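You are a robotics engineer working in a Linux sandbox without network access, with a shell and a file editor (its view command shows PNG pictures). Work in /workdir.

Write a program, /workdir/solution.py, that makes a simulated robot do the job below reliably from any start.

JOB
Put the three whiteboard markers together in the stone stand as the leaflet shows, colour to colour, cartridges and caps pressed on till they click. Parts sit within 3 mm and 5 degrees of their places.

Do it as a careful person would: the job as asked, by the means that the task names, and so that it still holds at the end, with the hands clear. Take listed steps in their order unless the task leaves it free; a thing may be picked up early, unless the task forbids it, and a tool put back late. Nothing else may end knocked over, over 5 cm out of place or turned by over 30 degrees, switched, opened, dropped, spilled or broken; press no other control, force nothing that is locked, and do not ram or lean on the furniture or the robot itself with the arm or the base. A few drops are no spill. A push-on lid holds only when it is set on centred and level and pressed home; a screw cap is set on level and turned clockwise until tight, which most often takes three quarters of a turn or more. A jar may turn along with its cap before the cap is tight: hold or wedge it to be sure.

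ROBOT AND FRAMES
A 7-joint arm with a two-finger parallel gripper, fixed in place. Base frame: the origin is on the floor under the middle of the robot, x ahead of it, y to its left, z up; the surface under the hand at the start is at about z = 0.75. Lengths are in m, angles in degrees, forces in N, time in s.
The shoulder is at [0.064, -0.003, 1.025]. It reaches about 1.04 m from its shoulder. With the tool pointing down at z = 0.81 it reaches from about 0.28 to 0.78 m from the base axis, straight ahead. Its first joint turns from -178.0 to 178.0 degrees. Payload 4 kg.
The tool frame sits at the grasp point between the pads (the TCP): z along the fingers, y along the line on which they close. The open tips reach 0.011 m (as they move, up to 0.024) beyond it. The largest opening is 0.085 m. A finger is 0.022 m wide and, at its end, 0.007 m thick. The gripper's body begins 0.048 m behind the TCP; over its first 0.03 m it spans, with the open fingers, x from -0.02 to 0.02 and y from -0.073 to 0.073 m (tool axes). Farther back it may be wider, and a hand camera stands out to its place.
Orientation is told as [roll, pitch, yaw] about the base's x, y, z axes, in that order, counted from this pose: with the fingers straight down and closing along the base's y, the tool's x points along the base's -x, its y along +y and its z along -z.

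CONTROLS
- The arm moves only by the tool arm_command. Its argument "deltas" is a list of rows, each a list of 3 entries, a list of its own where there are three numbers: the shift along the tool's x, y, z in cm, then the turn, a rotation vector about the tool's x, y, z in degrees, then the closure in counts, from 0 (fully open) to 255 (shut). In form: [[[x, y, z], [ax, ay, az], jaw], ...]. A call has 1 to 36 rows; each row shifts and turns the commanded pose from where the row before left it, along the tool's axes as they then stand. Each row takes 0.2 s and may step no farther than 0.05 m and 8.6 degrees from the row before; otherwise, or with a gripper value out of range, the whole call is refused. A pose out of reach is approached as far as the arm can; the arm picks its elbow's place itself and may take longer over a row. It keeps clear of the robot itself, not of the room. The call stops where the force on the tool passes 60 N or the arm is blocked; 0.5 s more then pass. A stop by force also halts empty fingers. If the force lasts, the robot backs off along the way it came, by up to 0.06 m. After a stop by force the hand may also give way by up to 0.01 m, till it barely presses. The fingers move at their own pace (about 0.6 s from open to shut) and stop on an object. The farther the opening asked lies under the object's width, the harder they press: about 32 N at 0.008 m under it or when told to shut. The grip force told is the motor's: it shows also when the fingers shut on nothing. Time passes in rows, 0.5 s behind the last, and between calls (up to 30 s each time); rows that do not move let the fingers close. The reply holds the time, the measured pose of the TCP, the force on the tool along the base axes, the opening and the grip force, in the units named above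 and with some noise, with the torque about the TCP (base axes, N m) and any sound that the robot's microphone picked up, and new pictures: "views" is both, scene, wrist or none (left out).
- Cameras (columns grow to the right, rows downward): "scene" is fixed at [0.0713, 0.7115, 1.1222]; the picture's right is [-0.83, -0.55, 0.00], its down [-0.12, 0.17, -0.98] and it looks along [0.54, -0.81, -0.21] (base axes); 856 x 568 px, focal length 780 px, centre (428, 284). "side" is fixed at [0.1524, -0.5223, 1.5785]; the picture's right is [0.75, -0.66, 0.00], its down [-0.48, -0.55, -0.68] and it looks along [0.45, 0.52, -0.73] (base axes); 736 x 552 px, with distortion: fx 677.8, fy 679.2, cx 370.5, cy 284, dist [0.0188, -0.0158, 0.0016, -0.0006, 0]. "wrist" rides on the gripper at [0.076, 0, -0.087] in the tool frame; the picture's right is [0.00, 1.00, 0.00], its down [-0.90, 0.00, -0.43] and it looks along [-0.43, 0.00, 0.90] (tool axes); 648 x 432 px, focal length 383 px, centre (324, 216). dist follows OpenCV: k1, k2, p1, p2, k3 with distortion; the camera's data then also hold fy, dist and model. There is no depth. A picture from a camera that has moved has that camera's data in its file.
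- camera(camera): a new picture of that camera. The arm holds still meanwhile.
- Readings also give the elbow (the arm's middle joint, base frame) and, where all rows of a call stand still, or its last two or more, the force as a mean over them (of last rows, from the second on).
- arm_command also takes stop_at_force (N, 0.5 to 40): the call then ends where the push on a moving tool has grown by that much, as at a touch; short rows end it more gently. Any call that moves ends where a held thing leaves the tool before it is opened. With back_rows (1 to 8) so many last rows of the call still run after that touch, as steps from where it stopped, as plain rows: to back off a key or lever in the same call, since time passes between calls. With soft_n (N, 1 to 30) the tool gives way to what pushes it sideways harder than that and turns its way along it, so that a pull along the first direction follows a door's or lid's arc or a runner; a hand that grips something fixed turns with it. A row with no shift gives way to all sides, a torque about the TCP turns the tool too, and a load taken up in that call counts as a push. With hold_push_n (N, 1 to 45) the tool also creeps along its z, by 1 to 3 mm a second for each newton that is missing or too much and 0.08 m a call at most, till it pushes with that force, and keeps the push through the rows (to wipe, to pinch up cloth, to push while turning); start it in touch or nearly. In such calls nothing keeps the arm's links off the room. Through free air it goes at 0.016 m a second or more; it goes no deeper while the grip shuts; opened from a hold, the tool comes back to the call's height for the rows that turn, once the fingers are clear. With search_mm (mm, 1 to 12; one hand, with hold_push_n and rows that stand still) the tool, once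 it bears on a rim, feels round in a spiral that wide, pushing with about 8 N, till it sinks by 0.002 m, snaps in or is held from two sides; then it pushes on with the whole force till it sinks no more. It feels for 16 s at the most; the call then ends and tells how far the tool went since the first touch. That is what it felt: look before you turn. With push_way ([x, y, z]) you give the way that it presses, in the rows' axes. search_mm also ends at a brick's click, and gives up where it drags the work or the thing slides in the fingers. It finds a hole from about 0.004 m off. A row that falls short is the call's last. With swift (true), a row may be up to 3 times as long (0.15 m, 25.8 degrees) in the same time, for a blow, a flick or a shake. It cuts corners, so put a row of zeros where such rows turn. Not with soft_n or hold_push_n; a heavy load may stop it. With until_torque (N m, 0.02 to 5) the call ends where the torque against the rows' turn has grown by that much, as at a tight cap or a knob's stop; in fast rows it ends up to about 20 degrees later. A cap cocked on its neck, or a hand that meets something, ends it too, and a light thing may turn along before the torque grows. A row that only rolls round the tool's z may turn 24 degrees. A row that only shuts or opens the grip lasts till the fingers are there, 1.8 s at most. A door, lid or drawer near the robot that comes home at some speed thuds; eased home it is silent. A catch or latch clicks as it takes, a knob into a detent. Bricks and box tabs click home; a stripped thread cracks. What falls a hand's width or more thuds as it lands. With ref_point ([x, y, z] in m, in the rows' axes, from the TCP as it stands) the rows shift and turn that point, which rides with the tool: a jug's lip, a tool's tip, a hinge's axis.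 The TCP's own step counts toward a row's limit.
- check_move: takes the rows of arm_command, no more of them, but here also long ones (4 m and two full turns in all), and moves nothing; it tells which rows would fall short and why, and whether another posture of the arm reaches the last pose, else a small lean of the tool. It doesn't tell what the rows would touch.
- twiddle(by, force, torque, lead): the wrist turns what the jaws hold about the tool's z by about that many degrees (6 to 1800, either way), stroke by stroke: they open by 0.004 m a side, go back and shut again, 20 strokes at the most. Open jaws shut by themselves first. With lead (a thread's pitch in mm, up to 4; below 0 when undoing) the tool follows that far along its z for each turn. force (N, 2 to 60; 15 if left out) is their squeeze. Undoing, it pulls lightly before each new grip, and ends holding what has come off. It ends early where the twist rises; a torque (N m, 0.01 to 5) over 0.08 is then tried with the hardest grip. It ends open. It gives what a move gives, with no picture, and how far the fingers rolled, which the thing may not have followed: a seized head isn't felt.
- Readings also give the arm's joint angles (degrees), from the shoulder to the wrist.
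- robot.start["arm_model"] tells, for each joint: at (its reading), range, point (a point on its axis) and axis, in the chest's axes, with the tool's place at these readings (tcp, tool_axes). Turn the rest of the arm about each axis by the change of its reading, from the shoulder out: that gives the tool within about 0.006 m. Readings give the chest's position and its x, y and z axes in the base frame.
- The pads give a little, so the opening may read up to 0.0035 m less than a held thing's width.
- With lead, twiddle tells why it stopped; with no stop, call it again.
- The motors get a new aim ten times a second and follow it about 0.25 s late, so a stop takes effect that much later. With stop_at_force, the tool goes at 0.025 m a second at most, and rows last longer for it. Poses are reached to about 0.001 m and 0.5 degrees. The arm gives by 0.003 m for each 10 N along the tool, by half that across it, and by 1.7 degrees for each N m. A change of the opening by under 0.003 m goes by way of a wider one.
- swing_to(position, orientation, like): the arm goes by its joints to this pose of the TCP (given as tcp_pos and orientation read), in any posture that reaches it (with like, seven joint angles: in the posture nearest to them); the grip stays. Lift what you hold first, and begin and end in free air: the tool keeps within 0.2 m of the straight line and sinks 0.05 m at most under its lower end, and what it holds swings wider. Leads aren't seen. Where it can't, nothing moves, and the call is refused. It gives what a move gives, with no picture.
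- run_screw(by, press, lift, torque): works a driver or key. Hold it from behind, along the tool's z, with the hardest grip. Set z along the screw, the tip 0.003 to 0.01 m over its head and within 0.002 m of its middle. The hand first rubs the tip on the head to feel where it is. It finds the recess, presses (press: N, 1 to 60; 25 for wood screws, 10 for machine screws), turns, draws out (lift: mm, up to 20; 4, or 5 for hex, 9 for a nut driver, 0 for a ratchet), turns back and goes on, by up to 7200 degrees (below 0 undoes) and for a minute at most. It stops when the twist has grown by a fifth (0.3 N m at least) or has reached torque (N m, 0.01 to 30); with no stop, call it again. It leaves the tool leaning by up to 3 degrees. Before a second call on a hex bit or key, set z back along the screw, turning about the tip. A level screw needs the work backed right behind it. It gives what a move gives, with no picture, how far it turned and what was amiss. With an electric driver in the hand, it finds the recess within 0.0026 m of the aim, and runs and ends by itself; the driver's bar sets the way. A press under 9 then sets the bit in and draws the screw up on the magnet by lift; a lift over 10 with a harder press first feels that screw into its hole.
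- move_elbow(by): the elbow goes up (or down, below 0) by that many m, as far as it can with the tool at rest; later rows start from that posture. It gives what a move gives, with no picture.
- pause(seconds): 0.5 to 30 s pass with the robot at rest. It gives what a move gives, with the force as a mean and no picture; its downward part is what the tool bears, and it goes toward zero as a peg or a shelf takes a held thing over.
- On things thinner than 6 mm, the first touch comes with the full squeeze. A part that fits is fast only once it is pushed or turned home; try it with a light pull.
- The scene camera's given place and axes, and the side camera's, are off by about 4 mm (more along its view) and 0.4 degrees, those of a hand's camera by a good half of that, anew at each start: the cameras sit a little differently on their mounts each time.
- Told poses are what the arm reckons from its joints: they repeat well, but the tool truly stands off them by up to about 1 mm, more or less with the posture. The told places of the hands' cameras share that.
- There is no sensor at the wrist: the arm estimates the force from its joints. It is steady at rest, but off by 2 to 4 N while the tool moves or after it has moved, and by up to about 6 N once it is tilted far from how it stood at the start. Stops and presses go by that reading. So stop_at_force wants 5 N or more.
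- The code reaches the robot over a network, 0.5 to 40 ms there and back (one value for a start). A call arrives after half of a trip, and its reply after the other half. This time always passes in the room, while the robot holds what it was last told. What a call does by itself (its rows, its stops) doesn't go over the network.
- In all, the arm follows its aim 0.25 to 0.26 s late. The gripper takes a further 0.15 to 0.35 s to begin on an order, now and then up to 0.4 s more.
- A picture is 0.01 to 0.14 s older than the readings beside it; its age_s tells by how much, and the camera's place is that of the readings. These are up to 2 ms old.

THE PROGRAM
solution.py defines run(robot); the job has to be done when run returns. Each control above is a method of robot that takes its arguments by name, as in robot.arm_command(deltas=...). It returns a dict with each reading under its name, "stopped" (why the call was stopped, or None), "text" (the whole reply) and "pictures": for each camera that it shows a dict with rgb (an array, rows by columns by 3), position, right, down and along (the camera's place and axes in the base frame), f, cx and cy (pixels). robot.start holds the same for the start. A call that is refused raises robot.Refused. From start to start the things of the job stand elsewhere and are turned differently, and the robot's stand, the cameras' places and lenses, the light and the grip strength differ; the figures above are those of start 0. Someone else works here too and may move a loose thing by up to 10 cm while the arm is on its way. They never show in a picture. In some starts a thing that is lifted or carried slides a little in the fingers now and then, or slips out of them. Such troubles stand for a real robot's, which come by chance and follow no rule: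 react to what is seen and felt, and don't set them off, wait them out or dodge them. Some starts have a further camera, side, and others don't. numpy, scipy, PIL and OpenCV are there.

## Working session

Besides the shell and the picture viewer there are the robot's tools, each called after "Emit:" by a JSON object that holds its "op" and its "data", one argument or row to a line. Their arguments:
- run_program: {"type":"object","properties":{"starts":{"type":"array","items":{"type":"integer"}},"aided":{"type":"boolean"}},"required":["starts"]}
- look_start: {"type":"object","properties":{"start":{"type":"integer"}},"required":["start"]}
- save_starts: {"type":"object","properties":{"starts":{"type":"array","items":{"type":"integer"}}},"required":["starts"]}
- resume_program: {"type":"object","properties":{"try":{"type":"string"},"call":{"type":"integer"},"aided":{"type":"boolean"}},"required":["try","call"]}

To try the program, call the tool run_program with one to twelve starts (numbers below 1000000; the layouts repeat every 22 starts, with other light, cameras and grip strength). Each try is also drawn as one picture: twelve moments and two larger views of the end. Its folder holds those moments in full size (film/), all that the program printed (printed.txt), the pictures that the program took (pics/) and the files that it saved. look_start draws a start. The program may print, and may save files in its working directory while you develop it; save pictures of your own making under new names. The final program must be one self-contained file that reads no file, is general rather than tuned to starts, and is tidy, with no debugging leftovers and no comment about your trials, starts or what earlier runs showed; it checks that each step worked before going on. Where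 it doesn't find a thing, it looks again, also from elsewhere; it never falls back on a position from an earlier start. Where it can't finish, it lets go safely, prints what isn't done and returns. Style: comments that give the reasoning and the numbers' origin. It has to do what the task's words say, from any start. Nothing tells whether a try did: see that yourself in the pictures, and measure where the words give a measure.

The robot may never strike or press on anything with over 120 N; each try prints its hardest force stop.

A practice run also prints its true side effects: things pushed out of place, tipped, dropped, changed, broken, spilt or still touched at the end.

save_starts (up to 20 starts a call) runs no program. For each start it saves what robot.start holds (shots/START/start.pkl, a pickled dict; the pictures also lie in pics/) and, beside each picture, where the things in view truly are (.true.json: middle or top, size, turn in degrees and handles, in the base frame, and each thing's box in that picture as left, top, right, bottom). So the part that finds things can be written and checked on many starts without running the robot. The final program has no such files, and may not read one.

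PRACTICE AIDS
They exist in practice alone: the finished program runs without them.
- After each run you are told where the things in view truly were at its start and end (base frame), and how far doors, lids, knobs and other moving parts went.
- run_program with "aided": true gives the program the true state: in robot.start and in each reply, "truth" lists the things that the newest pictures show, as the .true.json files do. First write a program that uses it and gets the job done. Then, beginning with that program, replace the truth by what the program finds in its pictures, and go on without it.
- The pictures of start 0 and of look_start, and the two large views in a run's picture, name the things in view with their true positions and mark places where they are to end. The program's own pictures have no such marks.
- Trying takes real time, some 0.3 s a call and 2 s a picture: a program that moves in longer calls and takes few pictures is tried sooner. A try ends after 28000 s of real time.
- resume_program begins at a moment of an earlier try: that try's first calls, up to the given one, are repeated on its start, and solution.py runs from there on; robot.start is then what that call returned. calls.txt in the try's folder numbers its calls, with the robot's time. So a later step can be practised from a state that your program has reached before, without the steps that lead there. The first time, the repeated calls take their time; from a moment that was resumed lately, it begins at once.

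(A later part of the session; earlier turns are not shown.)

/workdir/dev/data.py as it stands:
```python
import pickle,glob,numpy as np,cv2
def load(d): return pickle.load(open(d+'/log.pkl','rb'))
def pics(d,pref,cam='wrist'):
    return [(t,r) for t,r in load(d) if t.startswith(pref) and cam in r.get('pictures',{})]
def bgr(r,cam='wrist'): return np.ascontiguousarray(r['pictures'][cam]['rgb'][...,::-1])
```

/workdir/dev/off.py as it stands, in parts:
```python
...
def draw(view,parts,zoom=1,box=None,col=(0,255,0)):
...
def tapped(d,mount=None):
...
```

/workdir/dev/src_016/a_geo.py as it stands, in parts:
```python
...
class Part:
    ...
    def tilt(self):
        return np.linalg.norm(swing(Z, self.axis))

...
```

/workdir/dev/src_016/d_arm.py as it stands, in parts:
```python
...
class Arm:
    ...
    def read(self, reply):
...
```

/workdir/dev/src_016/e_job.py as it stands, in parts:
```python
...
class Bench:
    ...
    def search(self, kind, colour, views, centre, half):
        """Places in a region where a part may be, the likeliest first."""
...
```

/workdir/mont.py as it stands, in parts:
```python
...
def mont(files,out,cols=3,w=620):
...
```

```bash
cd /workdir && python3 - <<'E'
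import re,glob
for f in sorted(glob.glob('runs/016*/out.txt')+glob.glob('runs/015*/out.txt')):
    s=open(f).read().splitlines(); i=0
    last=''
    for i,l in enumerate(s):
        m=re.search(r'confirm (\w+ \w+)',l)
        if m: last=m[1]
        m=re.search(r'plan slant (\d+) roll (\S+) lean (\S+)',l)
        if m and abs(int(m[3]))>40:
            out=[];n=0;end=''
            for l2 in s[i+1:]:
                if 'held share' in l2 and 'tilt' in l2.split('dtilt')[1]: out.append(re.search(r'share (\S+)',l2)[1]+':'+re.search(r'tilt([\d.]+/\d+)',l2)[1]+'(%.1f)'%sum(float(x)**2 for x in re.search(r'dtilt \[(.*?)\]',l2)[1].split())**.5)
                if 'mouth heading' in l2: n+=1
                if 'pressed' in l2 or 'Trouble' in l2: end=l2[-22:]; break
            print(f[-15:-8],last,'lean',m[3],'tries',n,out[:2],end)
E
```

```text
start67 red barrel lean 65 tries 1 ['0.72:39.2/39(1.1)']   pressed, click False
start67 red cartridge lean 78 tries 0 [] ed out of the fingers.
start67 red cartridge lean 78 tries 1 ['0.83:53.8/54(0.7)'] ]  pressed, click True
start67 red cap lean 78 tries 1 ['0.88:57.8/58(5.0)'] ]  pressed, click True
start70 blue cap lean 78 tries 6 ['0.58:50.5/126(2.3)', '0.54:52.0/125(1.0)'] ue cap does not go in.
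start70 blue cap lean 78 tries 1 ['0.56:53.1/124(0.3)'] ed out of the fingers.
start70 blue cap lean -65 tries 6 ['0.69:86.4/89(3.5)', '0.73:84.1/89(2.3)'] ue cap does not go in.
start70 blue cap lean -65 tries 6 ['0.66:86.2/89(3.9)', '0.71:84.0/89(2.1)'] ue cap does not go in.
start70 blue cap lean -65 tries 6 ['0.66:86.9/88(3.3)', '0.71:85.0/88(1.6)'] ue cap does not go in.
start70 blue cap lean -65 tries 6 ['0.70:87.0/88(3.3)', '0.72:84.8/88(1.8)'] ue cap does not go in.
start70 blue cap lean -65 tries 6 ['0.30:82.5/94(7.4)', '0.47:79.5/96(3.0)'] ue cap does not go in.
start71 blue barrel lean 78 tries 1 ['0.74:50.0/50(3.1)']   pressed, click False
start71 blue cartridge lean 65 tries 1 ['0.79:39.7/40(0.7)'] ]  pressed, click True
start71 black cap lean 90 tries 1 ['0.87:66.4/66(1.5)'] ]  pressed, click True
start71 blue cap lean 78 tries 0 [] e it was a moment ago.
start71 blue cap lean 78 tries 0 [] e it was a moment ago.
start71 blue cap lean 65 tries 0 [] e it was a moment ago.
start71 blue cap lean 78 tries 0 [] e it was a moment ago.
start71 blue cap lean 78 tries 0 [] e it was a moment ago.
start71 blue cap lean 78 tries 0 [] e it was a moment ago.
start71 blue cap lean 65 tries 0 [] e it was a moment ago.
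start71 blue cap lean 78 tries 0 [] e it was a moment ago.
start75 red cap lean 78 tries 1 ['0.87:53.0/53(0.1)'] ]  pressed, click True
start78 blue cartridge lean 90 tries 1 ['0.78:64.9/65(0.1)'] ]  pressed, click True
start78 red cap lean 78 tries 6 ['0.47:51.1/125(2.2)', '0.65:50.6/125(0.2)'] ed cap does not go in.
start78 red cap lean 78 tries 6 ['0.41:51.7/124(1.6)', '0.50:55.0/124(3.5)'] ed cap does not go in.
start78 red cap lean 78 tries 6 ['0.50:51.0/124(2.0)', '0.68:50.7/125(0.2)'] ed cap does not go in.
start78 red cap lean 78 tries 6 ['0.47:53.8/123(0.8)', '0.45:53.8/123(0.3)'] ed cap does not go in.
start78 red cap lean 65 tries 6 ['0.73:42.7/137(2.4)', '0.76:43.2/136(0.3)'] ed cap does not go in.
start78 red cap lean 65 tries 6 ['0.54:40.8/139(0.9)', '0.76:41.3/138(0.4)'] ed cap does not go in.
start78 red cap lean 78 tries 6 ['0.46:53.8/124(0.6)', '0.47:53.8/123(0.2)'] ed cap does not go in.
start80 red cartridge lean 65 tries 1 ['0.82:40.2/40(0.7)'] ]  pressed, click True
start80 blue cap lean 78 tries 1 ['0.86:52.3/52(0.6)'] ]  pressed, click True
start83 black cartridge lean 78 tries 1 ['0.77:53.5/53(0.5)'] ]  pressed, click True
start83 blue cartridge lean 90 tries 6 ['0.76:62.9/66(2.1)', '0.77:62.7/67(0.1)'] tridge does not go in.
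start83 blue cartridge lean 90 tries 1 ['0.83:64.5/65(0.4)'] ]  pressed, click True
start83 black cap lean 78 tries 0 [] ed out of the fingers.
start85 black barrel lean -78 tries 4 ['0.79:103.1/102(0.1)', '0.78:99.3/99(3.9)']   pressed, click False
start85 red barrel lean -78 tries 6 ['0.77:104.2/103(0.6)', '0.76:104.0/103(0.0)'] barrel does not go in.
start85 red barrel lean -65 tries 1 ['0.76:93.4/94(3.3)']   pressed, click False
start85 blue barrel lean 78 tries 1 ['0.73:52.5/52(0.5)']   pressed, click False
start85 black cartridge lean 65 tries 1 ['0.85:40.5/41(0.7)'] ]  pressed, click True
start85 red cartridge lean -90 tries 0 ['0.74:114.3/115(0.6)'] o longer in its place.
start85 red cartridge lean -90 tries 0 ['0.74:114.6/115(0.0)'] o longer in its place.
start85 red cartridge lean -90 tries 0 ['0.74:111.6/112(2.8)'] o longer in its place.
start85 red cartridge lean -90 tries 0 ['0.73:113.0/113(1.7)'] o longer in its place.
start85 red cartridge lean -90 tries 0 ['0.73:115.2/116(0.9)'] o longer in its place.
```

```bash
cd /workdir && grep -A14 "t1168" runs/016_start71/out.txt | cut -c1-150; python3 - <<'E'
exec(open('dev/off.py').read())
vs,T=tapped('runs/016_start71')
q=[v for v in vs if 552<v.i<=572][:6]
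mont([draw(v,[]) for v in q],'pics/t.png',3,560)
import pickle
s=pickle.load(open('runs/016_start71/log.pkl','rb'))[0][1]
print([(j['range']) for j in s['arm_model']['joints']] if 'joints' in s['arm_model'] else s['arm_model'])
E
```

```text
[558] t1168 confirm blue cap share 0.45 like 0.52 None None
[567] t1190 confirm blue cap share 0.36 like 0.52 None None
[575] t1204 confirm blue cap share 0.48 like 0.48 err[262.8 582.8 751.9] tilt91.2/91 False
  mouth vote 0.52 bearing -164 tilt 91
  mouth vote 0.52 bearing -164 tilt 91
[576]  plan slant 13 roll 158 lean 78 open 30 room 121.9
Trouble: the blue cap is not where it was a moment ago.
  joints [63.7, 29.8, 99.4, 95.9, 135.0, -70.0, -139.9]
[580] unwind -> [0.5, 6.9, 0.9, 94.4, -0.5, 53.7, 0.2]
  joints [21.3, 6.9, 24.4, 95.0, 175.2, -53.9, -175.6]
[586] unwind -> [-0.1, 6.9, 0.0, 94.6, 0.0, 53.3, 0.1]
[590] t1255 confirm blue cap share 0.48 like 0.47 err[262.7 583.  751.3] tilt89.8/91 False
  mouth vote 0.53 bearing -164 tilt 90
  mouth vote 0.53 bearing -163 tilt 90
[591]  plan slant 12 roll 158 lean 78 open 30 room 121.9
{'at': [-1.31, 28.13, 38.2, 78.28, -17.23, 79.4, -140.67], 'range': [[-175.0, 175.0], [-126.0, 126.0], [-175.0, 175.0], [2.0, 145.0], [-175.0, 175.0], [-117.0, 117.0], [-175.0, 175.0]], 'point': [[0.06, 0.0, -0.1284], [0.0599, -0.0054, 0.0], [0.1589, -0.014, 0.1855], [0.2616, -0.0114, 0.3692], [0.4237, -0.1363, 0.3291], [0.5044, -0.2021, 0.3096], [0.5045, -0.2021, 0.1422]], 'axis': [[0.0, 0.0, 1.0], [0.0229, 0.9997, 0.0], [-0.4713, 0.0108, -0.8819], [0.5632, 0.7732, -0.2915], [-0.7603, 0.623, 0.1836], [0.6338, 0.7735, -0.0003], [0.0, 0.0004, 1.0]], 'slides': [False, False, False, False, False, False, False], 'tcp': [0.5045, -0.2021, 0.0001], 'tool_axes': [[-1.0, 0.0, 0.0], [0.0, 1.0, -0.0004], [0.0,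 -0.0004, -1.0]]}
```

View /workdir/pics/t.png

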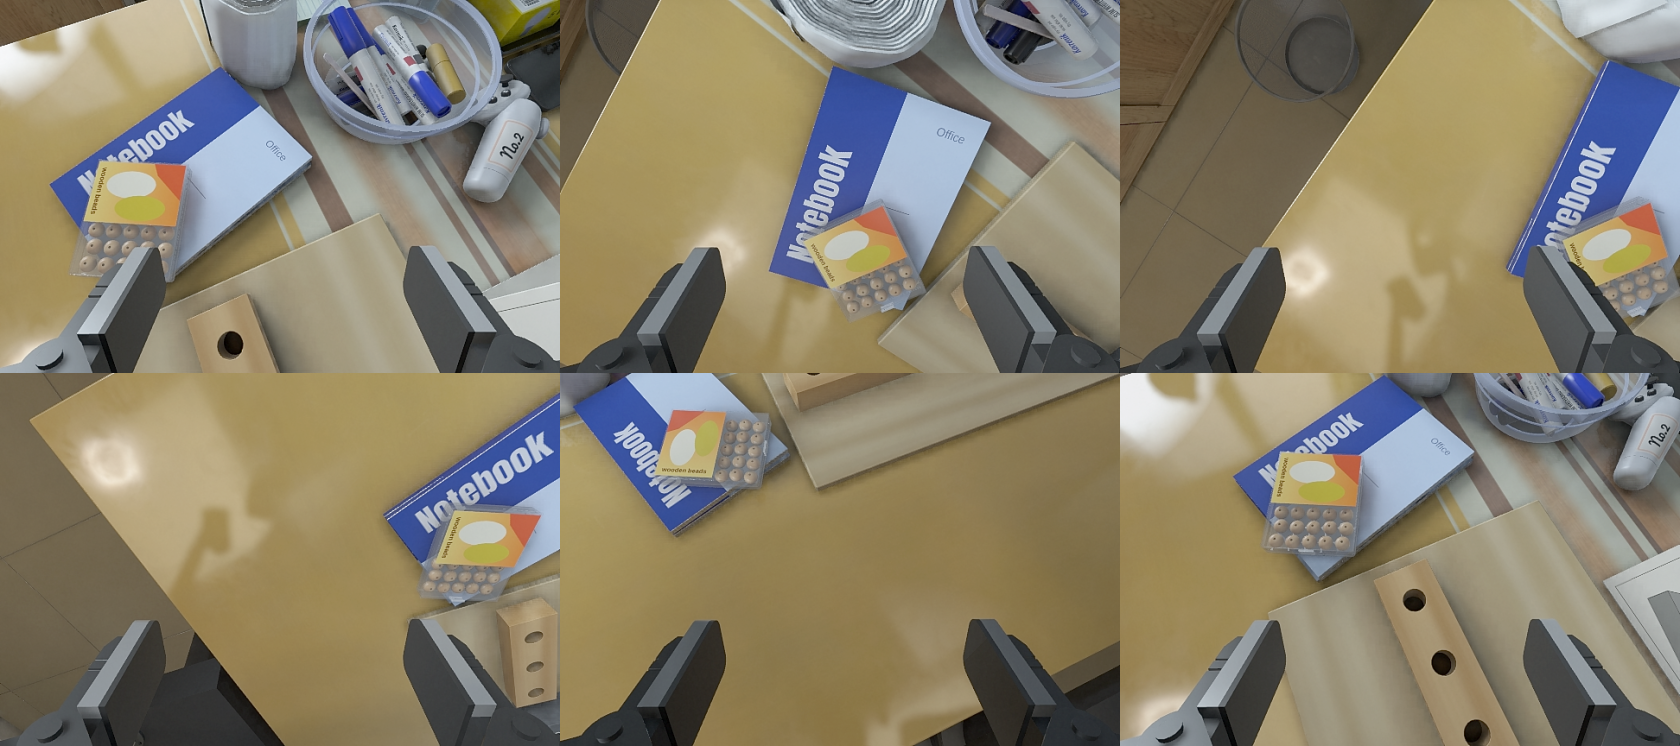

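```bash
cd /workdir && python3 - <<'E'
import re,glob,collections,numpy as np
G=collections.defaultdict(list); F=[]
for f in sorted(glob.glob('runs/016*/out.txt')+glob.glob('runs/015*/out.txt')):
    for l in open(f):
        m=re.search(r'confirm (\w+) (\w+) share (\S+) like (\S+) (.*)',l)
        if not m: continue
        s,k=float(m[3]),float(m[4]); e=re.match(r'err\[(.*?)\] tilt([\d.]+)/(\d+) (\S+)',m[5])
        if e and np.linalg.norm([float(x) for x in e[1].split()])<4: G[m[2],'seated' if e[4]!='False' else 'standing' if float(e[2])<6 else 'lying','black' if m[1]=='black' else 'col'].append((s,k,s*k))
        elif s*k>0.08 or s>0.33: F.append((f[-10:-8],m[1],m[2],s,k,round(s*k,2),m[5][:30]))
for k in sorted(G): print(k,len(G[k]),'min',np.min(G[k],0).round(2),'med',np.median(G[k],0).round(2))
for x in F: print(x)
E
```

```text
('barrel', 'lying', 'black') 1 min [0.83 0.4  0.33] med [0.83 0.4  0.33]
('barrel', 'lying', 'col') 6 min [0.53 0.64 0.34] med [0.79 0.72 0.59]
('barrel', 'seated', 'black') 8 min [0.55 0.88 0.5 ] med [0.72 0.91 0.66]
('barrel', 'seated', 'col') 20 min [0.51 0.87 0.44] med [0.74 0.9  0.66]
('barrel', 'standing', 'black') 11 min [0.58 0.74 0.44] med [0.75 0.86 0.64]
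('barrel', 'standing', 'col') 22 min [0.51 0.68 0.41] med [0.76 0.89 0.66]
('cap', 'lying', 'black') 4 min [0.68 0.54 0.38] med [0.8  0.58 0.46]
('cap', 'lying', 'col') 18 min [0.63 0.87 0.59] med [0.72 0.93 0.68]
('cap', 'seated', 'black') 8 min [ 0.62 -0.01 -0.01] med [0.74 0.14 0.11]
('cap', 'seated', 'col') 22 min [0.56 0.   0.  ] med [0.76 0.62 0.47]
('cap', 'standing', 'black') 12 min [0.57 0.58 0.43] med [0.8  0.82 0.58]
('cap', 'standing', 'col') 18 min [0.59 0.77 0.47] med [0.85 0.85 0.71]
('cartridge', 'lying', 'black') 3 min [0.69 0.49 0.34] med [0.73 0.69 0.5 ]
('cartridge', 'lying', 'col') 12 min [0.66 0.87 0.58] med [0.76 0.88 0.66]
('cartridge', 'seated', 'black') 11 min [0.59 0.48 0.37] med [0.76 0.52 0.4 ]
('cartridge', 'seated', 'col') 15 min [0.57 0.91 0.52] med [0.8  0.91 0.73]
('cartridge', 'standing', 'black') 9 min [0.55 0.51 0.34] med [0.77 0.59 0.45]
('cartridge', 'standing', 'col') 19 min [0.52 0.7  0.36] med [0.81 0.77 0.63]
('67', 'blue', 'cap', 0.26, 0.54, 0.14, 'None None')
('71', 'blue', 'cap', 0.43, 0.26, 0.11, 'None None')
('71', 'blue', 'cap', 0.27, 0.39, 0.11, 'None None')
('71', 'blue', 'cap', 0.45, 0.52, 0.23, 'None None')
('71', 'blue', 'cap', 0.36, 0.52, 0.19, 'None None')
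('71', 'blue', 'cap', 0.48, 0.48, 0.23, 'err[262.8 582.8 751.9] tilt91.')
('71', 'blue', 'cap', 0.48, 0.47, 0.23, 'err[262.7 583.  751.3] tilt89.')
('71', 'blue', 'cap', 0.48, 0.47, 0.23, 'err[262.6 582.5 751.7] tilt89.')
('71', 'blue', 'cap', 0.49, 0.48, 0.24, 'err[262.8 582.7 751.5] tilt90.')
('71', 'blue', 'cap', 0.49, 0.49, 0.24, 'err[262.5 582.6 751.5] tilt90.')
('71', 'blue', 'cap', 0.49, 0.48, 0.24, 'err[262.8 582.8 751.7] tilt91.')
('71', 'blue', 'cap', 0.49, 0.49, 0.24, 'err[262.6 582.3 752.2] tilt90.')
('71', 'blue', 'cap', 0.49, 0.48, 0.24, 'err[262.5 582.5 751.3] tilt89.')
('85', 'black', 'cap', 0.36, 0.36, 0.13, 'None None')
```

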